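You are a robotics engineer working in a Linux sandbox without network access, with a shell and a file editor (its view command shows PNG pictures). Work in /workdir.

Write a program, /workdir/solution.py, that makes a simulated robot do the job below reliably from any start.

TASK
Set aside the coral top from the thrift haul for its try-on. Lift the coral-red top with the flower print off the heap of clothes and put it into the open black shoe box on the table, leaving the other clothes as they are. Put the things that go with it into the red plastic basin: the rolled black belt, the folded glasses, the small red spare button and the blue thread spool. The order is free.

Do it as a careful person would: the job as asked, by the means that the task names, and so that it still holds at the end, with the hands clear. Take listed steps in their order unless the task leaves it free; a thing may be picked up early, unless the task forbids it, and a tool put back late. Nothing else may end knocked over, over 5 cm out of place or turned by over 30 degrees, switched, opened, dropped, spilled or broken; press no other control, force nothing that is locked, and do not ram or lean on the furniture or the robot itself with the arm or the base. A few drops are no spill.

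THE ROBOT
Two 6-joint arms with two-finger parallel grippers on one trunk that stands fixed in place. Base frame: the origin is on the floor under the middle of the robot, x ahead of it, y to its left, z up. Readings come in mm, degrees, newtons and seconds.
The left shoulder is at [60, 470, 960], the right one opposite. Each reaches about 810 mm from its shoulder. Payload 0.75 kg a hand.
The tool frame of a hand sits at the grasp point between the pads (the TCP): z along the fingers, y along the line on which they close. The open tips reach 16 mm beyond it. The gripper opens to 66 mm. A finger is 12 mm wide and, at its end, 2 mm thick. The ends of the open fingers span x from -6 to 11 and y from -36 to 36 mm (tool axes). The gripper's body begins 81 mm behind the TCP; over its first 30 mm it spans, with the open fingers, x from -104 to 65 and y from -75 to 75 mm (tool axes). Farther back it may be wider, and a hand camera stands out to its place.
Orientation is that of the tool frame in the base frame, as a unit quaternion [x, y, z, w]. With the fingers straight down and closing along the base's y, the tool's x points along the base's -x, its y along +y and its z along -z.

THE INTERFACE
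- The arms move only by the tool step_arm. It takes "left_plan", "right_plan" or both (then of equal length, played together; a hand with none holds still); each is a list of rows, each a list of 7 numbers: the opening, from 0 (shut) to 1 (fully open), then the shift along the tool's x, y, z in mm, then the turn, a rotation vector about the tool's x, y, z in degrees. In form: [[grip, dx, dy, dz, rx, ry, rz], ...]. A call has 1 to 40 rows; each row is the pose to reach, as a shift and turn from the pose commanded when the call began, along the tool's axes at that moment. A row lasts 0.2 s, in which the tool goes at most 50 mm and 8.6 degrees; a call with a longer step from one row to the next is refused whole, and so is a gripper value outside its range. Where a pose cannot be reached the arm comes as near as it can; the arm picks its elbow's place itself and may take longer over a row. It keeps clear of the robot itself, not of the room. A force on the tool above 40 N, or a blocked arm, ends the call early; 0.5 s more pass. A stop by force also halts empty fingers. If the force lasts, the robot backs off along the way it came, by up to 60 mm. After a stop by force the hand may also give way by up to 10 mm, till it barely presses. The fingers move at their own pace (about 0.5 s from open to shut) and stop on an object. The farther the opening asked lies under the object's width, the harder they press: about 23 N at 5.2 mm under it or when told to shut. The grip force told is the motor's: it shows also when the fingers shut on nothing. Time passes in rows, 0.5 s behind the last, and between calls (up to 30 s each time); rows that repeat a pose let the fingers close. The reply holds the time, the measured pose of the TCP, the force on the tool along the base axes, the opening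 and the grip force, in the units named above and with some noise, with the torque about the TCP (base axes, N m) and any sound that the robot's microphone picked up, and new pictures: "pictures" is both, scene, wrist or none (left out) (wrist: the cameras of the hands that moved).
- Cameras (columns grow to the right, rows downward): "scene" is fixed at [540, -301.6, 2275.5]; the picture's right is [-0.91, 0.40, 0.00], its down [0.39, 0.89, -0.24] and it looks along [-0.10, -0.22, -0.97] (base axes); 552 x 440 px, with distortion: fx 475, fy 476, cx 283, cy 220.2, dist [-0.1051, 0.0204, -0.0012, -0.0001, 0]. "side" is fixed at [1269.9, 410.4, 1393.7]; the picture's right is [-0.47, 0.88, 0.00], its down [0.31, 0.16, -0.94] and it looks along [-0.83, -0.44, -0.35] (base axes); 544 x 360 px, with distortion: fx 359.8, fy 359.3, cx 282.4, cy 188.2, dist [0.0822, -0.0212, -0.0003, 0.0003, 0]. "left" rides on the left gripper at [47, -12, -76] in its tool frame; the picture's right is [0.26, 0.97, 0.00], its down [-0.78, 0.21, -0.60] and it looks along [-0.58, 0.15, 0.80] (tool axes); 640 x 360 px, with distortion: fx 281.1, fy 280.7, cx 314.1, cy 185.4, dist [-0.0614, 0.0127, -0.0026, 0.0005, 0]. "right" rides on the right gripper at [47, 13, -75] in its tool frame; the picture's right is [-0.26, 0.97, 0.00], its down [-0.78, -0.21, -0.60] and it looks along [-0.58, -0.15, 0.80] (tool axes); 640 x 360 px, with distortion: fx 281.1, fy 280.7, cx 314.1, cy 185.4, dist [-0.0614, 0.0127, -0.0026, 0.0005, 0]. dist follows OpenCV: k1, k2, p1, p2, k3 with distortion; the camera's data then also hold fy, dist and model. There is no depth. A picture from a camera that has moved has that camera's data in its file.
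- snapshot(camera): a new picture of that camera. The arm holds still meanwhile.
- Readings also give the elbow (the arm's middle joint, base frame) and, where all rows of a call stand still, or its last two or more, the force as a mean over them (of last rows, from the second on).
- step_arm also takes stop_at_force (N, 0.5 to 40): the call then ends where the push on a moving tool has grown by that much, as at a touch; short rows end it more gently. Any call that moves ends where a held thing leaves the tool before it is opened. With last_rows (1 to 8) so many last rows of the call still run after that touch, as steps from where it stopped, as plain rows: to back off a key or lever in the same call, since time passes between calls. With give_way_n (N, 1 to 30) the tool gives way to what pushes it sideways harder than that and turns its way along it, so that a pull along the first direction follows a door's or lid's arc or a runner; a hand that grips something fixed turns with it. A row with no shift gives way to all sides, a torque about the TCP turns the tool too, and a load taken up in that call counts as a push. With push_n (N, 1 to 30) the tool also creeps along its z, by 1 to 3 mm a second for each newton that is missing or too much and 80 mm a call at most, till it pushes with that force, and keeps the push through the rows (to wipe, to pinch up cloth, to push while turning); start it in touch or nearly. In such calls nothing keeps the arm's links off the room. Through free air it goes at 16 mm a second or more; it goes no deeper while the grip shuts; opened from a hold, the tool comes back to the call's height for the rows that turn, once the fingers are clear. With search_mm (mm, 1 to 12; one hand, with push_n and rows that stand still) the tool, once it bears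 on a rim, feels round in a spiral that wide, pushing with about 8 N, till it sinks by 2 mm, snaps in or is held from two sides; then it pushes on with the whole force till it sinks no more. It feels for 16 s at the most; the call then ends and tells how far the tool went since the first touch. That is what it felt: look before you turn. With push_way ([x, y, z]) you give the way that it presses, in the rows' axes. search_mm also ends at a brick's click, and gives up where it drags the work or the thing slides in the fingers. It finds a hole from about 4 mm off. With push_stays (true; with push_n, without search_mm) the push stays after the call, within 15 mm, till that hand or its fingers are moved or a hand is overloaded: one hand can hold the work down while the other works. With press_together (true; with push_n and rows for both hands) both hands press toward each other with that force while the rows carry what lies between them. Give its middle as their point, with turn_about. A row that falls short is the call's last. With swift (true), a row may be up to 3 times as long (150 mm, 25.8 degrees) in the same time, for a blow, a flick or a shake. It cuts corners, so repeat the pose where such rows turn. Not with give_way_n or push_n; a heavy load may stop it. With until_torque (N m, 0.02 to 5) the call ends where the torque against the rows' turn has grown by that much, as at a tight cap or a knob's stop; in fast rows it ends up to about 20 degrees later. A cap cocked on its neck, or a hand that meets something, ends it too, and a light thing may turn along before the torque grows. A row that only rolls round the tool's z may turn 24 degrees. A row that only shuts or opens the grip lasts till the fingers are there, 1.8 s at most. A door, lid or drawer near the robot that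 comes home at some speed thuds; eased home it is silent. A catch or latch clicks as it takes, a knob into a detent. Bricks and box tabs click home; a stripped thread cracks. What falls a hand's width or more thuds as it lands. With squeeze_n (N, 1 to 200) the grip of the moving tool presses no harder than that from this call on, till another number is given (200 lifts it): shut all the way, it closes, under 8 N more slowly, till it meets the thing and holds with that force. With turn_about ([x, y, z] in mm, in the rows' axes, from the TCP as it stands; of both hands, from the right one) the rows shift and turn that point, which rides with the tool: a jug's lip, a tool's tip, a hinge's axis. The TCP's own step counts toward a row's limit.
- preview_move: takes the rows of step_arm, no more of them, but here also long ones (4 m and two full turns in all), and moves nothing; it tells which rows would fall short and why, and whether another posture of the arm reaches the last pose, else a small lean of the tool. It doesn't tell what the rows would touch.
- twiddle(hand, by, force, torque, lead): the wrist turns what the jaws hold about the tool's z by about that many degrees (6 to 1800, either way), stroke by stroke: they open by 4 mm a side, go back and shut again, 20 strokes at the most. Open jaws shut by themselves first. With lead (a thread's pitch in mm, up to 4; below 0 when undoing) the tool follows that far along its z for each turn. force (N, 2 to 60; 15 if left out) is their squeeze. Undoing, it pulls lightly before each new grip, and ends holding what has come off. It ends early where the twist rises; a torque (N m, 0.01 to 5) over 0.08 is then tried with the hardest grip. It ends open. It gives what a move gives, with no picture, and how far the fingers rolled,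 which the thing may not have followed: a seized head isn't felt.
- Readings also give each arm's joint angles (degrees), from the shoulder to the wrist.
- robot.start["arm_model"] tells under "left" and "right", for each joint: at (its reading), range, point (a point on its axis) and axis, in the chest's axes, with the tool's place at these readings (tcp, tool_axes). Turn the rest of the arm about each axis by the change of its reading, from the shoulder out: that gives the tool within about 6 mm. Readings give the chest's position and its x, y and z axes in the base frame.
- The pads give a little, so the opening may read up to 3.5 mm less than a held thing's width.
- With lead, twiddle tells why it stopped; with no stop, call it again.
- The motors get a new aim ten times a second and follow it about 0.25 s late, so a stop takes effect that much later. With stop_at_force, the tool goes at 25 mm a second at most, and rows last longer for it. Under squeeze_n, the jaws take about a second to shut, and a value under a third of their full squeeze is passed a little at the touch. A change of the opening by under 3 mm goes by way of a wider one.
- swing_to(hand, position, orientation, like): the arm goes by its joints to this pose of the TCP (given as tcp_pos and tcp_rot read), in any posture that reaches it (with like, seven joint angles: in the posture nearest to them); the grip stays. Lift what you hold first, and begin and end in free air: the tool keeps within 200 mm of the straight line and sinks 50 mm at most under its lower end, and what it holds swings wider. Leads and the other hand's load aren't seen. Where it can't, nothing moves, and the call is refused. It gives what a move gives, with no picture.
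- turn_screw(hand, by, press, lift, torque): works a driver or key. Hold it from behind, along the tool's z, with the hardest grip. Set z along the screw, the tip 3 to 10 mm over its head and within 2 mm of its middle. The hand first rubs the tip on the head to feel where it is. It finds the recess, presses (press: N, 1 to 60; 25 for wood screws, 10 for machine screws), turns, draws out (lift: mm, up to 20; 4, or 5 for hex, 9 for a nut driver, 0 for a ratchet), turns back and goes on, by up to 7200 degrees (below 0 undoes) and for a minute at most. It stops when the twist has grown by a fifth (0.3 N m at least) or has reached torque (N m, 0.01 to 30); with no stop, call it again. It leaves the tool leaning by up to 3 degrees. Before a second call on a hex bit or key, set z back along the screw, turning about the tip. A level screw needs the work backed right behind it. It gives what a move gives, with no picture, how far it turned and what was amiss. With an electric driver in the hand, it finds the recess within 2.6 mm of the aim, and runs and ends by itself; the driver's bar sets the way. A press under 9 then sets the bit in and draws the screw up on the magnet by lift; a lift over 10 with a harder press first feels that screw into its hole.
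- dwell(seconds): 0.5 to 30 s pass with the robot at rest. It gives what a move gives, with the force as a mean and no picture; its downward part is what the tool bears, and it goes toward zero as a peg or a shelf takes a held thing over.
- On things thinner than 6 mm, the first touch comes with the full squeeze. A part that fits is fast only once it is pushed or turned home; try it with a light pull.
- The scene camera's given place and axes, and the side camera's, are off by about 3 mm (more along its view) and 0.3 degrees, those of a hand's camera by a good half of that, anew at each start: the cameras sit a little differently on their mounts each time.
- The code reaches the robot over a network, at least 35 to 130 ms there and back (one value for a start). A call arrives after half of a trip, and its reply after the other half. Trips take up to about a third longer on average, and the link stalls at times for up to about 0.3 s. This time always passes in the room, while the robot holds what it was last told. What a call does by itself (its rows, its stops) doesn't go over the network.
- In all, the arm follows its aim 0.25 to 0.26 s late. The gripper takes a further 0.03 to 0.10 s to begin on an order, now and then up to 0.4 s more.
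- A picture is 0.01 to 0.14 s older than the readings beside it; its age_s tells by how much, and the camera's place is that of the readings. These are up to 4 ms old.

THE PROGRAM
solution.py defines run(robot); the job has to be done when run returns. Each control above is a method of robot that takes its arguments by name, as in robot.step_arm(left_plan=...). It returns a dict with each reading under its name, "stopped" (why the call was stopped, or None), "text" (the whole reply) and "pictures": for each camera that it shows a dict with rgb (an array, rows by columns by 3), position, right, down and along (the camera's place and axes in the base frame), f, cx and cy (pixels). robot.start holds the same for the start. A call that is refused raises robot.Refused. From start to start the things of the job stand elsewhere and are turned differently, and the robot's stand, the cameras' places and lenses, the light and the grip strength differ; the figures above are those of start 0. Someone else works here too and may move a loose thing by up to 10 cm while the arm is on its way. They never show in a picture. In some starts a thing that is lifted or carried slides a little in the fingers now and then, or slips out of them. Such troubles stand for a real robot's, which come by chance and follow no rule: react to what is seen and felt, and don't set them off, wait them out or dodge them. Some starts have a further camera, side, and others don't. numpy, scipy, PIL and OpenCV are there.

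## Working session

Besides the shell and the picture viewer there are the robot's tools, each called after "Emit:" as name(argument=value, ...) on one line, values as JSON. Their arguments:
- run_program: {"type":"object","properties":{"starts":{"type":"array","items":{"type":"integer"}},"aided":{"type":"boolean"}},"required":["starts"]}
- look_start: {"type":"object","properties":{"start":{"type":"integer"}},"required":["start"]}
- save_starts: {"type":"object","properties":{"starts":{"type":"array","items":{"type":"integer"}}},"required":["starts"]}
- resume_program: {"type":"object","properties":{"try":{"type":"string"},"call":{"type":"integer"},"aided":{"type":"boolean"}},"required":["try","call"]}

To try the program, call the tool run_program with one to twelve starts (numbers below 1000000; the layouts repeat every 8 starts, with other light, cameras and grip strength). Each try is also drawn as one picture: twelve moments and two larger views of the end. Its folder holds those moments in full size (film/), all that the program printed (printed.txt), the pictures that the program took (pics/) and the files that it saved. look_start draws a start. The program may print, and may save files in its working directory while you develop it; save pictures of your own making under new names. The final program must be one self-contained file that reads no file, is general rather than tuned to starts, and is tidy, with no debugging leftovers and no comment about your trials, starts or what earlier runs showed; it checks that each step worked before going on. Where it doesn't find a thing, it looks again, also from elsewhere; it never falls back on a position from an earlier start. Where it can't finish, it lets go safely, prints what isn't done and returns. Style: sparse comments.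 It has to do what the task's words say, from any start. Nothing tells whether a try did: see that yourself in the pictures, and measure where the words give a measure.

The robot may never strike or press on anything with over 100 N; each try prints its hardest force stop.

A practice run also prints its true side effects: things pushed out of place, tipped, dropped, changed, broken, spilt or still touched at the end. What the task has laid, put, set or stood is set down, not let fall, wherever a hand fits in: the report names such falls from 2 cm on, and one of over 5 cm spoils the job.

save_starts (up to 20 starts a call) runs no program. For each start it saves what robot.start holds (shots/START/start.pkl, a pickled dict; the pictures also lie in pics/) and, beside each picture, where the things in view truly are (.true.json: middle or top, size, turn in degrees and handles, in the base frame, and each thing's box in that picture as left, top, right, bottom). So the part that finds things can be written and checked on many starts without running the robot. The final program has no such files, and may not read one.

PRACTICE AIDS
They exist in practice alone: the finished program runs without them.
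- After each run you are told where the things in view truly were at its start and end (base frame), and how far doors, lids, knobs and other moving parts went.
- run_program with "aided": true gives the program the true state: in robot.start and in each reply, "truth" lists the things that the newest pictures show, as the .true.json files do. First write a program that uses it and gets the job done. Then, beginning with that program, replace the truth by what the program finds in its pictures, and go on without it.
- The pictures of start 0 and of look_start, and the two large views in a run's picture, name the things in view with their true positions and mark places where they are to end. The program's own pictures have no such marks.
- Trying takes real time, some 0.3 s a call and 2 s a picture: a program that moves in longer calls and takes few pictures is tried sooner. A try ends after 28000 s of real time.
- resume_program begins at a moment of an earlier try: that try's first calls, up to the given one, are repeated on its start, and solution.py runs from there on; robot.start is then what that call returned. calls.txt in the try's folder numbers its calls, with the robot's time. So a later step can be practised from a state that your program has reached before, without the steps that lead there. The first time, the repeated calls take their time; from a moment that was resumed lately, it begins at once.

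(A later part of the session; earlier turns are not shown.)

```bash
cd /workdir && cat src/e_job.py
```

```text
# ---------------------------------------------------------------- the job

SMALL = ('button', 'belt', 'spool', 'glasses')
SQUEEZE = {'button': 7, 'belt': 200, 'spool': 20, 'glasses': 12}
SAG, SHUT = 16.0, 2.8


class Job:
    def __init__(self, robot):
        self.robot = robot
        self.troubles = (Trouble, robot.Refused)
        self.arms = [Arm(robot, side) for side in ('left', 'right')]
        self.outward, self.way = 0.0, 1.0
        self.scene_shift = np.zeros(3)
        self.basin = self.box = self.top = self.heap = self.fruit = None
        self.lying, self.contents = {}, {}
        self.held = self.load = None
        self.tried, self.flap, self.boxed = [], None, False

    # -- finding things

    def scene(self):
        view = View(self.robot.snapshot(camera='scene')['pictures']['scene'])
        for arm in self.arms:
            arm.hide_from(view)
        view.tone, view.eye = view.table_tone(), view.eye + self.scene_shift
        return view

    def without_vessels(self, views):
        hulls = [self.basin.points(self.basin.body())] + ([self.box.points(np.vstack([BOX_CORNERS, self.box.body()]))] if self.box else [])
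        return [view.without(hulls, 3) for view in views]

    def without_reds(self, views):
        hulls = [self.basin.points(self.basin.body())] + ([] if self.fruit is None else [np.vstack([self.fruit + 40 * UP, self.fruit - 40 * UP])])
        return [view.without(hulls, 5) for view in views]

    def spot_top(self, view):
        top = find_top(self.without_reds([view]), at_height(self.basin.place, TABLE + 100), 1200, least=15000)
        self.top = self.top if top is None else top

    def spot_large_things(self, view):
        """Looks for basin, box and top where they aren't known yet, and tells whether all are now."""
        self.basin = self.basin or search([view], 'basin', np.array([500.0, 0, 0]), 1300, step=1.5)
        if self.basin:
            self.box = self.box or search([view], 'box', self.basin.place, 800, step=1.5)
            if self.top is None:
                self.spot_top(view)
        return self.basin and self.box and self.top is not None

    def get_bearings(self):
        """Finds the large things from above, else with the arms swung aside, else from the hands; and chooses the arm."""
        found, views = self.spot_large_things(self.scene()), []
        for swing in (50, -30, 10):
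            if not found:
                for arm in self.arms:
                    arm.travel([[swing * np.sign(arm.shoulder[1]), 330, 1100, 0, -15, 0]], pictures='wrist')
                    views.append(arm.view())
                found = self.spot_large_things(self.scene())
        for view in views:
            view.tone = view.table_tone()
            found = found or self.spot_large_things(view)
        if not self.basin:
            raise Trouble('the basin is nowhere to be seen')
        self.arm = min(self.arms, key=lambda arm: apart(arm.shoulder, self.basin.place))
        self.outward = bearing(self.basin.place - self.arm.shoulder)
        crowded = self.box.place if self.box else self.arm.shoulder * [1, 0, 1]
        self.way = np.sign(wrap(self.outward - bearing((crowded if self.top is None else middle_of(self.top)) - self.arm.shoulder)))

    def station(self, angle, radius, height, lean=0, spin=0):
        """Polar coordinates of a place to look from, with the angle counted from the basin toward the free table."""
        return [self.outward + self.way * angle, radius, TABLE + height, 0, -lean, self.way * spin]

    def sweep(self, stations):
        replies = []
        for station in stations:
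            self.arm.travel([self.station(*station)], pictures='wrist')
            replies.append(self.arm.reply)
        return replies

    def look_over(self, stations):
        self.arm.opening = FULL_GAP
        self.move(*self.arm.from_polar(self.station(*stations[0])))
        return [self.arm.view(reply) for reply in self.sweep(stations)]

    def survey(self):
        """Looks over the free table, which also tells how the arm's readings are off."""
        replies = self.sweep([(angle, 330, 270) for angle in (0, 15, 30, 45)])
        scene = self.scene()
        self.box = search([scene], 'box', self.basin.place, 800, step=1.5) or self.box
        self.spot_top(scene)
        self.heap = None if self.top is None else middle_of(self.top)
        self.fruit = find_fruit(self.without_vessels([scene])[0], self.basin.place, self.heap)
        for aside in (0, 10, 20):
            replies += self.sweep([(38 + aside, 440, 210, -15, 25), (30 + aside, 400, 200, 20), (25 + aside, 540, 200, 12, -20),
                                   (15 + aside, 470, 210, -15, -25), (aside, 480, 240)])
            ties = self.arm.calibrate(replies)
            dbg('cal', ties, self.arm.error, self.arm.mount)
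            if ties > 120:
                break
        else:
            raise Trouble("the hand's pictures do not agree with each other")
        views = [self.arm.view(reply) for reply in replies]
        from_above, from_near = locate([scene], 'basin', self.basin.place, 50, 1.5), locate(views, 'basin', self.basin.place, 50)
        dbg('basin', from_above.place, from_above.score, from_near.place, from_near.score, from_near.seen)
        if min(from_above.score, from_near.score) > GOOD['basin'][0]:
            self.scene_shift = from_near.place - from_above.place
            scene.eye = scene.eye + self.scene_shift
        self.basin = from_near if from_near.score > GOOD['basin'][0] else from_above
        if self.box:
            self.box = locate([scene, *views], 'box', self.box.place + self.scene_shift, 20, 1.5)
            dbg('box', self.box.place, self.box.yaw, self.box.score)
        self.lying = {name: self.spot(views, name) for name in SMALL}

    def in_the_open(self, place):
        return (180 < apart(place, self.arm.shoulder) < 800 and apart(place, self.basin.place) > BASIN_FLOOR + 8
                and (self.fruit is None or apart(place, self.fruit).min() > 45)
                and (self.heap is None or apart(place, self.heap) > 280)
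                and not (self.box and (abs((place - self.box.place) @ turn('z', self.box.yaw)) < BOX_CORNERS[0])[:2].all()))

    def spot(self, views, name):
        centre = self.arm.shoulder + 450 * heading(self.outward + 25 * self.way)
        thing = search(self.without_vessels(views), name, centre, 520, self.in_the_open)
        dbg('spot', name, thing and (thing.place, thing.yaw, thing.shape.pose, thing.score, thing.seen))
        return thing

    def hunt(self, name):
        """Looks for a thing over the whole table within reach, and last from above."""
        for stations in ([(angle, 330, 270) for angle in (0, 15, 30, 45)],
                         [(angle, 480, 250) for angle in (60, 45, 30, 15, 0, -15)],
                         [(angle, 260, 230, -15) for angle in (-15, 10, 35, 60, 80)]):
            thing = self.spot(self.look_over(stations), name)
            if thing:
                return thing
        return self.spot([self.scene()], name)

    def views_of(self, place, height, offsets):
        """Pictures of a place from an upright hand that stands back from it toward the shoulder, and aside."""
        arm, views = self.arm, []
        for back, aside in offsets:
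            radius = np.clip(apart(place, arm.shoulder) - back, 220, 555)
            p, R = arm.from_polar([bearing(place - arm.shoulder) + np.degrees(aside / radius), radius, TABLE + height, 0, 0, 0])
            self.move(p + UP * max(self.ground().rise(carried(p, R, self.outline()), 18) + SAG, 0), R, pictures='wrist')
            views.append(arm.view(load=self.load))
        return views

    def inspect(self, name, hunts=2):
        """A close look at a thing, wherever it has got to."""
        thing = self.lying.get(name)
        for _ in range(5):
            if not thing and hunts:
                thing, hunts = self.hunt(name), hunts - 1
            if not thing:
                break
            views = self.views_of(thing.place, 145, [(85, 20), (25, -20)])
            self.follow_vessels(views)
            views = self.without_vessels(views)
            for other, known in self.lying.items():
                if known and other != name:
                    self.lying[other] = self.follow(views, other, known)
            fit = locate(views, name, thing.place, 125)
            dbg('inspect', name, fit.place, fit.yaw, fit.shape.pose, fit.score, fit.seen)
            if fit.score < GOOD[name][0] or fit.seen < 0.5 or not self.in_the_open(fit.place):
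                thing = None
            elif apart(fit.place, thing.place) > 25:
                thing = fit
            else:
                self.lying[name] = with_buckle(views, fit) if name == 'belt' else fit
                return self.lying[name], views
        self.lying[name] = None
        raise Trouble('it is nowhere to be seen')

    def follow(self, views, name, known):
        """Where a thing that may lie in the way is now, as far as the views tell."""
        still = slide(views, known.shape, known.place, 10, [known.yaw], 1.0)
        if still.seen < 0.8 or still.score > GOOD[name][0] * 0.8:
            return known
        fit = locate(views, name, known.place, 110)
        return fit if fit.score > GOOD[name][0] and self.in_the_open(fit.place) else known

    def follow_box(self, views):
        still = slide(views, self.box.shape, self.box.place, 9, [self.box.yaw], 1.5)
        dbg('box still', still.place - self.box.place, still.score, still.seen)
        if still.seen > 0.8 and still.score < 1.5 * GOOD['box'][0]:
            fit = locate(views, 'box', self.box.place, 130, 1.5)
            dbg('box anew', fit.place - self.box.place, fit.score, fit.seen)
            if fit.seen > 0.8 and fit.score > max(GOOD['box'][0], still.score + 0.12):
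                self.box = fit

    def follow_vessels(self, views):
        """Makes sure of where box and basin stand. Tells whether the arm had to go and look."""
        views = [self.scene(), *views]
        if self.box:
            self.follow_box(views[:1])
        still = slide(views, self.basin.shape, self.basin.place, 12, [0], 1.0)
        dbg('basin still', still.place - self.basin.place, still.score, still.seen)
        if still.score > GOOD['basin'][0] and apart(still.place, self.basin.place) < (6 if still.seen > 0.8 else 9):
            return False
        fit = locate(views, 'basin', self.basin.place, 130, 1.5)
        near = fit.place if fit.score > GOOD['basin'][0] else self.basin.place
        fit = locate(self.views_of(near, 230, [(190, 60), (190, -60)]) + [self.scene()], 'basin', near, 130)
        dbg('basin anew', fit.place - self.basin.place, fit.score, fit.seen)
        if fit.score < GOOD['basin'][0]:
            raise Trouble('the basin is no longer to be seen')
        shift = fit.place - self.basin.place
        if length(shift) > 4:
            self.contents = {name: replace(thing, place=thing.place + shift) for name, thing in self.contents.items()}
            self.basin = fit
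        return True

    # -- moving among things

    def ground(self, without=None):
        ground = Ground(self.arm.shoulder)
        ground.add_basin(self.basin.place)
        if self.box:
            ground.add_box(self.box)
        if self.heap is not None and without != 'top':
            ground.add(at_height(self.heap, 0) + ring(230, TABLE + 125))
        if self.fruit is not None:
            ground.add(self.fruit + 60 * UP)
            ground.add(at_height(self.fruit.mean(0), 0) + ring(152, TABLE + 122))
        for name, thing in [*self.lying.items(), *self.contents.items()]:
            if thing and name != without:
                ground.add_thing(name, thing)
        return ground

    def outline(self):
        points = hand_points(self.arm.opening if self.load is None else self.arm.gap)
        return points if self.load is None else np.vstack([points, self.load])

    def move(self, p, R, drop=0.0, pace=42.0, **options):
        """Travels to a pose by the way that need go least high, and comes down on it by at least drop."""
        arm, ground = self.arm, self.ground()
        if not arm.aim_known:
            arm.regain_aim()
        start, end = arm.polar(*arm.pose()), arm.polar(p, R)
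        first, last, ways = start.copy(), end.copy(), []
        first[2] = last[2] = TABLE + 140
        for detour, between in ((0, []), (8, [np.r_[first[0], last[1:]]]), (8, [np.r_[last[0], first[1:]]])):
            way = [first, *between, last]
            poses = [arm.from_polar(first)] + [pose for a, b in zip(way, way[1:]) for pose in arm.leg(a, b, 15)]
            over = first[2] + ground.rise(carried(*map(np.array, zip(*poses)), self.outline()), 18).max() + SAG + 6
            ways.append((max(over, end[2] + drop) + detour, detour, way))
        cost, detour, way = min(ways, key=lambda way: way[0])
        way = np.array(way)
        way[:, 2] = cost - detour
        way[0, 2] = max(way[0, 2], start[2])
        arm.travel([*way, end], pace, **options)

    def lower(self, p, R, step=12.0):
        """Goes straight down to a pose in short steps. Returns how far above it the hand was held up."""
        arm, balks = self.arm, 0
        while (height := arm.pose()[0][2] - p[2]) > 2 and balks < 2:
            down = min(height / np.ceil(height / step), 6 if balks else step)
            arm.lead([(p + (height - down) * UP, R)], 7)
            balks = balks + 1 if p[2] + height - arm.pose()[0][2] < 0.4 * down else 0
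            balks += 2 * (arm.upward_force > 15)
        return height if height > 2 else 0.0

    def check_hold(self, least=SHUT, most=FULL_GAP):
        if not least < self.arm.gap < most:
            raise Trouble('it is not in the fingers')

    def recover(self, name):
        """After a mishap: notes what has left the fingers, frees them, and rises."""
        arm = self.arm
        if self.held and (arm.gap < SHUT or 'left the tool' in arm.reply['text']):
            place = arm.pose()[0]
            if name in SMALL and apart(place, self.basin.place) < BASIN_RIM - 15:
                self.contents[name], self.lying[name] = replace(self.held[0], place=at_height(place, BASIN_FLOOR_Z)), None
            elif name in SMALL:
                self.lying[name] = replace(self.held[0], place=at_height(place, TABLE))
            self.held = self.load = None
        if not self.held and arm.opening < arm.gap + 3:
            arm.grip(max(arm.gap + 14, 30))
        if not arm.aim_known:
            arm.regain_aim()
        arm.rise(max(TABLE + (130 if name in SMALL else 220) - arm.pose()[0][2], 10))

    def attempt(self, step, name):
        try:
            return step(name)
        except self.troubles as trouble:
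            print(f'{name}: {trouble}')
            dbg(f'{name}: {trouble}')
        for _ in range(3):
            with suppress(*self.troubles):
                return self.recover(name)

    # -- the small things

    def release_for(self, name, thing, grips):
        spots = spots_in_basin(name, thing, self.basin.place, self.contents, self.outward)
        cost, i, release = best_release(self.arm, self.ground(without=name), thing, grips, spots)
        dbg('plan', name, 'pick', grips.cost[i], self.arm.polar(*grips[i].on(thing.place, thing.yaw)), 'total', cost, 'release', release.place - self.basin.place, self.arm.polar(*grips[i].on(release.place, release.yaw)))
        if not np.isfinite(cost) or release.place[2] > BASIN_RIM_Z - 10:
            raise Trouble('there is no way to set it down in the basin')
        return grips[[i]], release

    def choose_grip(self, name, thing):
        grips = grips_for(name, thing)
        grips.cost = pick_costs(self.arm, self.ground(without=name), thing, grips)
        order = np.argsort(grips.cost)
        order = order[grips.cost[order] < BLOCKED]
        if not len(order):
            raise Trouble('the hand has no way to it')
        if name == 'button' or not grips.firm[order[0]]:
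            return grips[order[:1]]
        order = order[grips.firm[order]]
        leans = grips.R[order, 2, 0].round(2)
        few = np.concatenate([order[leans == lean][:24] for lean in np.unique(leans)])
        return self.release_for(name, thing, grips[few])[0]

    def pick(self, name):
        arm = self.arm
        arm.opening = FULL_GAP
        thing, views = self.inspect(name)
        grip = self.choose_grip(name, thing)
        p, R = grip[0].on(thing.place, thing.yaw)
        arm.opening = grip.opening
        self.move(at_height(p, TABLE + thing.body()[:, 2].max() + TIP + 30), R, drop=40, pictures='wrist')
        last = self.without_vessels([arm.view()])
        check = slide(last, thing.shape, thing.place, 24, [thing.yaw], 1.0)
        dbg('check', check.place - thing.place, check.score, check.seen)
        if check.seen > 0.3 and (check.score < 0.5 * GOOD[name][0] or apart(check.place, thing.place) > 12):
            raise Trouble('it has moved')
        thing = replace(thing, place=slide(views + last, thing.shape, thing.place, 6, [thing.yaw], 1.0).place)
        p, R = grip[0].on(thing.place, thing.yaw)
        if name == 'button':
            if self.lower(p + 6 * UP, R) or self.touch_table(p):
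                raise Trouble('the fingers met something beside it')
        elif self.lower(p, R) > (11 if name == 'belt' else 7):
            raise Trouble('the fingers came down on it')
        miss = arm.pose()[0] - p
        dbg('at grip', miss)
        peek(self, 'before grip', name)
        if name == 'button':
            arm.grip(grip.width - 0.7, squeeze_n=200)
        arm.grip(0, squeeze_n=SQUEEZE[name])
        peek(self, 'gripped', name)
        if not grip.firm[0]:
            return self.drag(name, thing, grip)
        self.check_hold(0.55 * grip.width, min(1.2 * grip.width + 2, grip.opening - 4))
        grip.p[0] += (miss - R[:, 1] * (miss @ R[:, 1])) @ turn('z', thing.yaw)
        if name == 'belt' and thing.shape.pose == 'flat':
            grip.p[0, :2] *= (BELT_OUTER - arm.gap / 2) / length(grip.p[0, :2])
        self.held, self.load, self.lying[name] = (thing, grip), (thing.body() - grip.p[0]) @ grip.R[0], None
        arm.rise(45)
        peek(self, 'lifted', name)
        self.check_hold()

    def touch_table(self, p):
        """Lowers the fingertips until they just meet the table. Tells whether something else stopped them sooner."""
        arm, gap, lags = self.arm, self.arm.gap, []
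        for _ in range(8):
            lags.append(arm.reading()[0][2] - arm.aim[0][2])
            height, held_up = arm.pose()[0][2] - p[2], lags[-1] - min(lags)
            if held_up > (2.2 if height < 2 else 3.5 if height < 5 else 6) or (height < 5 and abs(arm.gap - gap) > 0.35):
                break
            arm.play([(arm.aim[0] - 2.5 * UP, arm.aim[1])] * 2)
        dbg('touch', arm.pose()[0] - p)
        return height > 7

    def drag(self, name, thing, grip):
        """Draws a thing away from what keeps the hand from a firm grip."""
        arm, ground, (p, R) = self.arm, self.ground(without=name), self.arm.pose()
        self.check_hold()
        shifts = 45 * heading(bearing(-np.sign(R[2, 1]) * R[:, 1]) + np.array([0, 25, -25, 50, -50]))
        points = np.vstack([thing.points(thing.body()), carried(p, R, hand_points(grip.opening))])
        shift = shifts[ground.rise(points + shifts[:, None], 10).clip(3).argmin()]
        arm.lead([(p + shift + UP, R)], 6)
        arm.grip(grip.opening)
        peek(self, 'dragged', name)
        self.lying[name] = replace(thing, place=thing.place + shift)
        arm.rise(60, 10)

    def set_down(self, name):
        arm, (thing, grips) = self.arm, self.held
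        grips = grips.tipped(np.arange(-40, 41, 5)) if name == 'button' else grips
        for look in (True, True, False):
            grip, release = self.release_for(name, thing, grips)
            p, R = grip[0].on(release.place, release.yaw)
            self.move(p + (BASIN_RIM_Z + SAG + 8 - release.place[2]) * UP, R, pace=30)
            self.check_hold()
            if not (look and self.follow_vessels([arm.look(self.load)])):
                break
        arm.lead([(p + max(BASIN_FLOOR_Z + 66 - release.place[2], 24) * UP, R)])
        self.check_hold()
        short = self.lower(p, R)
        dbg('release', arm.pose()[0] - p, short, release.place)
        peek(self, 'down', name, 'basin')
        self.held = self.load = None
        self.contents[name] = replace(release, place=at_height(release.place + arm.pose()[0] - p, BASIN_FLOOR_Z + short))
        arm.grip(max(grip.parting, arm.gap + 8))
        arm.rise(75, 10)
        peek(self, 'left', name, 'basin')

    def put_back(self, name):
        thing, grip = self.held
        p, R = grip[0].on(thing.place, thing.yaw)
        with suppress(*self.troubles):
            self.move(p + 50 * UP, R)
            self.lower(p, R)
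        self.held, self.load, self.lying[name] = None, None, thing
        self.arm.grip(grip.opening)
        self.arm.rise(75, 10)

    def check_table(self, _):
        """Looks over the table once more: what still lies there is not in the basin."""
        views = self.look_over([(angle, 380, 270) for angle in (0, 15, 30, 45)])
        self.lying = {name: self.spot(views, name) for name in SMALL}
        for name in list(self.contents):
            with suppress(Trouble):
                self.inspect(name, hunts=0)
                del self.contents[name]

    def fill_basin(self):
        """Brings each small thing over; one that is hard to get is tried again when the others are out of its way."""
        for _ in range(3):
            for name in np.repeat(SMALL, 3).tolist():
                if name not in self.contents:
                    self.attempt(self.pick, name)
                for step in (self.set_down, self.set_down, self.set_down, self.put_back):
                    if self.held:
                        self.attempt(step, name)
            self.attempt(self.check_table, 'table')
            if len(self.contents) == len(SMALL):
                break

    # -- the top

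    def inspect_top(self):
        """Finds the top's height and outline from close by."""
        arm, views = self.arm, []
        middle = middle_of(self.top)
        radius = np.clip(apart(middle, arm.shoulder) - 190, 220, 530)
        for aside, out in ((60, 0), (-60, 0), (0, 40)):
            self.move(*arm.from_polar([bearing(middle - arm.shoulder) + np.degrees(aside / radius), radius + out, TABLE + 310, 0, -20, 0]), pictures='wrist')
            views += self.without_reds([arm.view()])
        height, score = print_height(views, middle, 70)
        top = find_top(views, at_height(middle, height - 12), 300, 2.0)
        dbg('top', middle, height, score, None if top is None else middle_of(top))
        if top is None or score < 0.3:
            raise Trouble('it is not where it was seen')
        self.top = top

    def take_top(self, name):
        arm = self.arm
        arm.opening = FULL_GAP
        self.inspect_top()
        p, R, inward = grip_on_top(arm, self.ground(without=name), self.top, self.box, self.tried)
        dbg('grip on top', p, arm.polar(p, R), inward)
        self.move(p - 115 * R[:, 2], R, pictures='wrist')
        near = find_top(self.without_reds([arm.view()]), at_height(p, self.top[0, 2]), 220, 1.5, 2000)
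        edge = np.zeros((0, 3)) if near is None else along_outline(near, 2) - p
        shift = min(edge[abs(edge @ np.cross(UP, inward)) < 8] @ inward + TOP_BITE, default=np.inf)
        dbg('edge shift', shift)
        self.tried.append(p)
        if abs(shift) > 28:
            raise Trouble('its edge is not where it was seen')
        for back in (0, 9):
            arm.grip(FULL_GAP)
            place = p + (min(shift, 0) - back) * inward - back / 2 * UP
            arm.lead([(place + 62 * UP, R)])
            arm.lead([(place + 35 * UP, R), (place, R)], 12)
            arm.grip(0, squeeze_n=200)
            self.check_hold()
            if arm.gap > TOP_LAYERS:
                break
        self.held = (place, R, np.sign(inward @ R[:, 1]))
        over = arm.polar(at_height(0.7 * middle_of(self.top) + 0.3 * self.box.place, BOX_RIM_Z + self.hang()), R)
        over[1] = min(over[1], 560)
        arm.travel([arm.leaning(arm.polar(*arm.pose()) + [0, 0, 130, 0, 0, 0]), arm.leaning(over)], 35)
        peek(self, 'lifted', 'top')
        self.check_hold()

    def hang(self):
        """How far the top may hang below the hand: held by its outer layer alone, it opens out."""
        return 310 if self.arm.gap > 0.7 * TOP_LAYERS else 420

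    def along_box(self, yaw):
        """An upright hand, turned by yaw or half a turn more against the box, whichever is nearer."""
        spin = self.arm.polar(*self.arm.pose())[5]
        return min((hand_frame(self.box.yaw + yaw + flip) for flip in (0, 180)), key=lambda R: abs(self.arm.polar(self.box.place, R)[5] - spin))

    def lay_top(self, _):
        """Lets the top's lower end down by one long wall of the box, and lays the rest over toward the other."""
        arm = self.arm
        self.follow_box([self.scene()])
        here, R = arm.polar(*arm.pose()), self.along_box(0)
        high, touching, low = (arm.leaning(arm.polar(at_height(self.box.place + offset * self.held[2] * R[:, 1], z), R))
                               for offset, z in ((-10, BOX_RIM_Z + self.hang()), (15, BOX_FLOOR_Z + self.hang() - 50), (-18, BOX_FLOOR_Z + 65)))
        arm.travel([arm.leaning(np.r_[here[:2], high[2], here[3:]])] * int(here[2] < high[2] - 30) + [high], 30)
        peek(self, 'over', 'top', 'box')
        self.check_hold()
        arm.travel([touching, low], 25)
        peek(self, 'down', 'top', 'box')
        self.held = None
        arm.grip(45)
        arm.rise(130, 25)
        peek(self, 'left', 'top', 'box')

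    def put_top_back(self, _):
        p, R, _ = self.held
        with suppress(*self.troubles):
            self.arm.travel([self.arm.leaning(self.arm.polar(p + height * UP, R)) for height in (self.hang(), 20)], 25)
        self.held = None
        self.arm.grip(FULL_GAP)
        self.arm.rise(130, 25)

    def tuck_in(self, _):
        """Pinches the top inside the rim that a flap of it lies over, and draws it up and over to the box's other side."""
        arm, R = self.arm, self.along_box(90)
        pinch, far = self.box.points(np.array([[1, 1, 0], [-0.7, -0.4, 0]]) * self.flap) + [[0, 0, 58], [0, 0, 80]]
        arm.opening = FULL_GAP
        self.move(at_height(pinch, BOX_RIM_Z + 70), R)
        arm.lead([(pinch, R)], 12)
        arm.grip(0, squeeze_n=200)
        peek(self, 'pinched', 'top', 'box')
        arm.lead([(at_height(0.7 * pinch + 0.3 * far, BOX_RIM_Z + 20), R), (at_height(far, BOX_RIM_Z + 100), R), (far, R)], 25)
        arm.grip(45)
        arm.rise(130, 25)
        peek(self, 'tucked', 'top', 'box')

    def check_box(self, _):
        """Looks from the hand and from above whether coral shows inside the box's rim, and nowhere beyond it."""
        self.arm.opening, self.flap = FULL_GAP, None
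        views = self.views_of(self.box.place, 330, [(60, 0)])
        self.move(*self.arm.from_polar(self.station(40, 350, 300)))
        views = self.without_reds([*views, self.scene()])
        self.follow_box(views[1:])
        inside, outside = (max(cells, key=len) for cells in zip(*(coral_at(self.box, view) for view in views)))
        dbg('boxed', [[len(cells) for cells in coral_at(self.box, view)] for view in views])
        if len(inside) < 700:
            self.spot_top(views[1])
        elif len(outside) > 15:
            within = inside[(abs(inside) < BOX_CORNERS[0] - [70, 38, -np.inf]).all(1)]
            self.flap = min(within, key=lambda cell: apart(cell, outside.mean(0)), default=None)
            dbg('flap', outside.mean(0), self.flap)
        else:
            self.boxed = True

    def fill_box(self):
        for station in ((45, 330, 270), (80, 260, 300)):
            if not self.box or self.top is None:
                self.spot_large_things(*self.look_over([station]))
                self.spot_large_things(self.scene())
        if not self.box or self.top is None:
            raise Trouble(f"the {'top' if self.box else 'box'} is nowhere to be seen")
        self.spot_top(self.scene())
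        for _ in range(7):
            beyond = length(along_outline(self.top, 10) - self.arm.shoulder).min() - self.arm.span
            if beyond > 0:
                raise Trouble(f'the top lies {beyond:.0f} mm beyond the reach of the arm')
            self.attempt(self.take_top if self.flap is None else self.tuck_in, 'top')
            for step in (self.lay_top, self.lay_top, self.lay_top, self.put_top_back):
                if self.held:
                    self.attempt(step, 'top')
            self.attempt(self.check_box, 'top')
            if self.boxed:
                break

    def report(self):
        undone = [f'the {name} into the basin' for name in SMALL if name not in self.contents] + ['the top into the box'] * (not self.boxed)
        print('Not done: ' + ', '.join(undone) + '.' if undone else 'Done.')


def run(robot):
    job = Job(robot)
    try:
        job.get_bearings()
        job.survey()
        job.fill_basin()
        job.fill_box()
    except job.troubles as trouble:
        print(trouble)
    job.report()
```

```bash
cd /workdir && cat src/a_geo.py src/d_plan.py
```

```text
"""Puts the belt, button, spool and glasses into the basin, then the coral top into the shoe box."""
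from contextlib import suppress
from copy import copy
from dataclasses import dataclass, replace
from itertools import combinations, product

import cv2
import numpy as np
from scipy.optimize import least_squares
from scipy.spatial.transform import Rotation as Rot

TABLE = 760.0
UP = np.array([0.0, 0.0, 1.0])
FULL_GAP, TIP = 66.0, 16.0
BASIN_RIM, BASIN_FLOOR, BASIN_RIM_Z, BASIN_FLOOR_Z = 91.5, 70.0, TABLE + 76, TABLE + 5
BOX_LENGTH, BOX_WIDTH, BOX_RIM_Z, BOX_FLOOR_Z = 311.0, 191.0, TABLE + 120, TABLE + 9
BELT_OUTER, BELT_HOLE, BELT_HEIGHT = 40.5, 15.0, 38.0
TOP_BITE, TOP_DEPTH, TOP_LAYERS = 10.0, 30.0, 9.5


class Trouble(Exception):
    pass


# ---------------------------------------------------------------- geometry

def heading(angle):
    a = np.radians(angle)
    return np.stack([np.cos(a), np.sin(a), 0 * a], -1)


def bearing(v):
    return np.degrees(np.arctan2(v[..., 1], v[..., 0]))


def wrap(angle):
    return (angle + 180) % 360 - 180


def length(v):
    return np.linalg.norm(v, axis=-1)


def apart(a, b):
    return length(np.asarray(a)[..., :2] - np.asarray(b)[..., :2])


def at_height(p, z):
    return np.array([p[0], p[1], z], float)


def middle_of(points):
    return (points.min(0) + points.max(0)) / 2


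def along_outline(outline, step):
    """Evenly spaced points round a closed outline."""
    loop = np.vstack([outline, outline[:1]])
    run = np.r_[0, np.cumsum(length(np.diff(loop, axis=0)))]
    return np.stack([np.interp(np.arange(0, run[-1], step), run, column) for column in loop.T], -1)


def turn(axis, angle):
    return Rot.from_rotvec(np.multiply.outer(angle, np.eye(3)['xyz'.index(axis)]), degrees=True).as_matrix()


def hand_frame(yaw, lean=0.0, side=0.0):
    """Fingers down, closing across yaw, leaning toward yaw and to its left."""
    return turn('z', yaw) @ turn('y', -lean) @ turn('x', side) @ np.diag([-1.0, 1.0, -1.0])


def ring(radius, z, n=28):
    return radius * heading(np.arange(n) * 360 / n) + z * UP


def drum(radius, low, high):
    return np.vstack([ring(radius, low), ring(radius, high)])


def finger_points(gap, sign, steps):
    tip = np.array([[-3.5, 0, TIP], [8.5, 0, TIP], [-3.5, 2.5, TIP], [8.5, 2.5, TIP]])
    knee = np.array([[-19, 0, -43], [23.6, 3, -43], [-19, 29, -43], [23.6, 29, -43]])
    root = np.array([[-22, 0, -74], [24, 3, -74], [-22, 30, -74], [24, 30, -74]])
    points = np.vstack([*np.linspace(tip, knee, steps), *np.linspace(knee, root, steps // 2 + 1)[1:]])
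    return (points + [0, gap / 2, 0]) * [1, sign, 1]


def slab(x0, x1, y0, y1, z):
    return np.array([[x, y, z] for x in np.linspace(x0, x1, int((x1 - x0) / 16) + 2) for y in np.linspace(y0, y1, int((y1 - y0) / 16) + 2)])


HAND_BODY = np.vstack([slab(-25, 25, -75, 75, -81), slab(-112, -40, -25, 25, -90), slab(-112, -112, -25, 25, -140),
                       slab(25, 65, -35, 35, -72), slab(65, 65, -35, 35, -120), ring(45, -200, 12)])


def hand_points(gap):
    """Points on the outside of the hand, in tool axes."""
    return np.vstack([finger_points(gap, 1, 9), finger_points(gap, -1, 9), HAND_BODY])


def carried(p, R, points):
    return p[..., None, :] + points @ np.swapaxes(R, -1, -2)


# ---------------------------------------------------------------- planning

BLOCKED = 1000


class Ground:
    """A map of how high things stand on the table."""
    STEP, CELLS = 2.0, 480

    def __init__(self, centre):
        self.origin = centre[:2] - self.STEP * self.CELLS
        self.maps = {0: np.full((2 * self.CELLS,) * 2, TABLE, np.float32)}

    def mask(self, points):
        cells = np.round(16 * (points[:, :2] - self.origin) / self.STEP).astype(np.int32)
        return cv2.fillConvexPoly(np.zeros(self.maps[0].shape, np.uint8), cv2.convexHull(cells), 1, shift=4) > 0

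    def add(self, points, hole=None):
        mask = self.mask(points) if hole is None else self.mask(points) & ~self.mask(hole)
        self.maps[0][mask] = np.maximum(self.maps[0][mask], points[:, 2].max())

    def add_thing(self, name, thing):
        for line in thing.tail:
            self.add(thing.points(line + 2 * UP))
        hole = thing.points(ring(BELT_HOLE + 1, 0)) if name == 'belt' and thing.shape.pose == 'flat' else None
        self.add(thing.points(replace(thing, tail=()).body()), hole)

    def add_box(self, box):
        outer, inner = (box.points(BOX_CORNERS + margin * np.sign(BOX_CORNERS) + (BOX_RIM_Z - TABLE + 2) * UP) for margin in (6, -9))
        self.add(outer, inner)

    def add_basin(self, place):
        x, y = (self.origin[i] + self.STEP * np.arange(2 * self.CELLS) - place[i] for i in (0, 1))
        r = np.hypot(x, y[:, None])
        inside = r < BASIN_RIM + 2
        self.maps[0][inside] = np.interp(r[inside], [BASIN_FLOOR, BASIN_RIM - 2], [BASIN_FLOOR_Z, BASIN_RIM_Z])

    def rise(self, points, margin):
        """How far each set of points must go up to clear everything by margin sideways."""
        if margin not in self.maps:
            self.maps[margin] = cv2.dilate(self.maps[0], disc(margin / self.STEP))
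        cells = np.clip(np.round((points[..., :2] - self.origin) / self.STEP), 0, 2 * self.CELLS - 1).astype(int)
        return (self.maps[margin][cells[..., 1], cells[..., 0]] - points[..., 2]).max(-1)


@dataclass
class Grips:
    """Poses of the hand in a thing's own axes, what speaks against each, and whether it will bear lifting."""
    p: np.ndarray
    R: np.ndarray
    cost: np.ndarray
    firm: np.ndarray
    width: float
    opening: float
    parting: float

    def __getitem__(self, i):
        return replace(self, p=self.p[i], R=self.R[i], cost=self.cost[i], firm=self.firm[i])

    def on(self, place, yaw):
        spin = turn('z', yaw)
        return place + (spin @ self.p[..., None])[..., 0], spin @ self.R

    def tipped(self, angles):
        """The first grip, with hand and thing tipped together by each angle about the line on which the fingers close."""
        tip = Rot.from_rotvec(np.outer(angles, self.R[0, :, 1]), degrees=True).as_matrix()
        lift = np.outer(self.width / 2 * abs(np.sin(np.radians(angles))), UP)
        return replace(self, p=tip @ self.p[0] + lift, R=tip @ self.R[0], cost=0.15 * np.abs(angles), firm=self.firm[[0] * len(angles)])


def grips_for(name, thing):
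    """The ways to take a thing; with its width, and the openings for taking it and for letting go."""
    pose, around, sides = thing.shape.pose, np.arange(0, 360, 15), [0]
    if name == 'button':
        spots, gaps, sides = [([0, 0, 0], yaw) for yaw in range(0, 360, 10 if pose == 'flat' else 180)], (21, 33, 29), [0, -4, 4]
    elif name == 'spool' and pose == 'flat':
        spots, gaps = [([0, 0, 33], yaw) for yaw in around], (25, 48, 35)
    elif name == 'spool':
        spots, gaps, sides = [([0, 0, 14], yaw) for yaw in (0, 180)], (25, 48, 35), [0, -12, 12, -24, 24]
    elif name == 'belt' and pose == 'flat':
        spots, gaps = [(29 * heading(a) + 29 * UP, a + flip) for a in around[3:-2] for flip in (90, -90)], (33, 52, 44)
    elif name == 'belt':
        spots, gaps, sides = [([0, 0, 70], yaw) for yaw in (90, -90)], (38, 62, 50), [0, -10, 10]
    else:
        spots, gaps = [([0, y, 19], yaw) for y in (0, -8, 8) for yaw in (0, 180)], (42, 66, 62)
        sides = [0, -6, 6, -12, 12, -18, 18, -25, 25]
    rows = [(*point, yaw, lean, side) for point, yaw in spots for lean in range(-25, 51, 5) for side in sides]
    *point, yaw, lean, side = np.array(rows, float).T
    R = hand_frame(yaw, lean, side)
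    pad = np.tile([2.5, 0, TIP - 10], (len(R), 1))
    if name == 'button':
        pad[:, 0], pad[:, 2] = 2.5 + np.clip(0.3 * lean, -4.5, 4.5), TIP
    cost = 0.15 * abs(lean) + 0.3 * abs(side) if name != 'button' else 0.8 * abs(lean) + 2 * abs(side)
    # Glasses roll out of fingers that slant against the lean of the lenses.
    firm = (name != 'glasses') | ((point[1] == 0) & (R[:, 1, 2] < 0.15) & (R[:, 1, 2] > (-0.35 if pose == 'flat' else -0.15)))
    grips = Grips(np.transpose(point) - np.einsum('njk,nk->nj', R, pad), R, cost + 40 * ~firm, firm, *gaps)
    lowest = carried(grips.p, R, hand_points(grips.opening))[..., 2].min(-1)
    grips.p[:, 2] += -lowest if name == 'button' else np.maximum(5 - lowest, 0)
    return grips


def strain(arm, p, R, climb):
    """What speaks against poses that are entered from climb above: infinite where the arm can't take them."""
    slack = np.minimum(arm.slack(p, R), arm.slack(p + climb * UP, R))
    return np.where(slack > 0, 0.4 * np.maximum(12 - slack, 0), np.inf)


def pick_costs(arm, ground, thing, grips):
    p, R = grips.on(thing.place, thing.yaw)
    hand = carried(p, R, hand_points(grips.opening))
    touches = sum(weight * (ground.rise(hand, margin) > 0.5) for margin, weight in ((2, BLOCKED), (6, 12), (10, 6), (18, 3)))
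    return grips.cost + strain(arm, p, R, 70) + touches + 1.5 * (1 + (R[..., 0] * heading(bearing(p - arm.shoulder))).sum(-1))


def spots_in_basin(name, thing, basin, contents, outward):
    """Places and turns for a thing in the basin. The belt goes to one side, the glasses onto it, the rest beside it."""
    turns, belt = np.arange(0, 360, 10), contents.get('belt')
    if name == 'belt' and thing.shape.pose == 'flat':
        rows = [(*-22 * heading(outward + a)[:2], outward + a + 55 * s, 0.1 * abs(abs(wrap(a)) - 90)) for a in turns for s in (1, -1)]
    elif name == 'glasses' and belt and belt.shape.pose == 'flat':
        rows = [(*share * (belt.place - basin)[:2], yaw, 3 * (1 - share)) for share in (0.7, 0.45, 0.2) for yaw in turns]
    else:
        rows = [(x, y, yaw, 0.05 * abs(np.hypot(x, y) - 40)) for x in range(-48, 49, 4) for y in range(-48, 49, 4) for yaw in turns if np.hypot(x, y) < 50]
    rows = np.array(rows, float)
    return at_height(basin, BASIN_FLOOR_Z) + rows[:, :3] * [1, 1, 0], rows[:, 2], rows[:, 3]


def best_release(arm, ground, thing, grips, spots):
    """The grip and the spot that go best together: their cost, the grip's index, and the thing as it is let go."""
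    places, yaws, costs = spots
    rests = np.maximum(ground.rise(carried(places, turn('z', yaws), thing.body()), 2), 0)
    costs = costs + sum(0.1 * np.maximum(ground.rise(carried(places, turn('z', yaws), thing.body()), margin) - rests, 0) for margin in (6, 10))
    order = np.argsort(rests + costs)
    keep = np.concatenate([order[yaws[order] == yaw][:12] for yaw in np.unique(yaws)])
    g, s = (a.ravel() for a in np.meshgrid(np.arange(len(grips.p)), keep))
    p, R = grips[g].on(places[s], yaws[s])
    total = grips.cost[g] + costs[s] + strain(arm, p, R, 75)
    few = np.argsort(total + rests[s])[:2500]
    g, s, p, R, total = g[few], s[few], p[few], R[few], total[few]
    hand = carried(p, R, hand_points(grips.parting))
    rise = np.maximum(rests[s], ground.rise(hand, 2))
    total = total + rise + np.maximum(rise - rests[s] - 14, 0) + sum(0.15 * np.maximum(ground.rise(hand, margin) - rise, 0) for margin in (6, 10, 14))
    i = total.argmin()
    return total[i], g[i], replace(thing, place=places[s[i]] + rise[i] * UP, yaw=yaws[s[i]])


def grip_on_top(arm, ground, outline, box, tried):
    """A pose that straddles the top's edge, one finger beside it and one on it; and the way in from that edge.

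    An edge that runs along the box is preferred, since the top will hang flat beneath it."""
    edge = along_outline(outline, 10)
    chords = np.roll(edge, -4, 0) - np.roll(edge, 4, 0)
    along = chords / length(chords)[:, None]
    inward = np.cross(UP, along)
    cost = (2 * (80 - length(chords)) + 0.2 * abs(((edge - middle_of(outline)) * along).sum(-1))
            + 50 * abs(inward @ heading(box.yaw)) + sum(10 * (apart(edge, place) < 25) for place in tried))
    i, flip, lean, side = np.array(list(product(range(len(edge)), (0, 180), range(0, 50, 5), (0, -12, 12, -24, 24)))).T
    p, R = edge[i] + TOP_BITE * inward[i], hand_frame(bearing(along[i]) + flip, lean, side)
    p[:, 2] = max(p[0, 2] - TOP_DEPTH, TABLE + 24)
    cost = cost[i] + 0.3 * lean + abs(side) + strain(arm, p, R, 65) + 5 * (1 + (R[..., 0] * heading(bearing(p - arm.shoulder))).sum(-1))
    for k in np.argsort(cost)[:np.isfinite(cost).sum()]:
        if ground.rise(carried(p[k], R[k], np.vstack([hand_points(gap) for gap in (FULL_GAP, 40, 15)])), 2) <= 0:
            return p[k], R[k], inward[i[k]]
    raise Trouble('the hand has no way to it')
```

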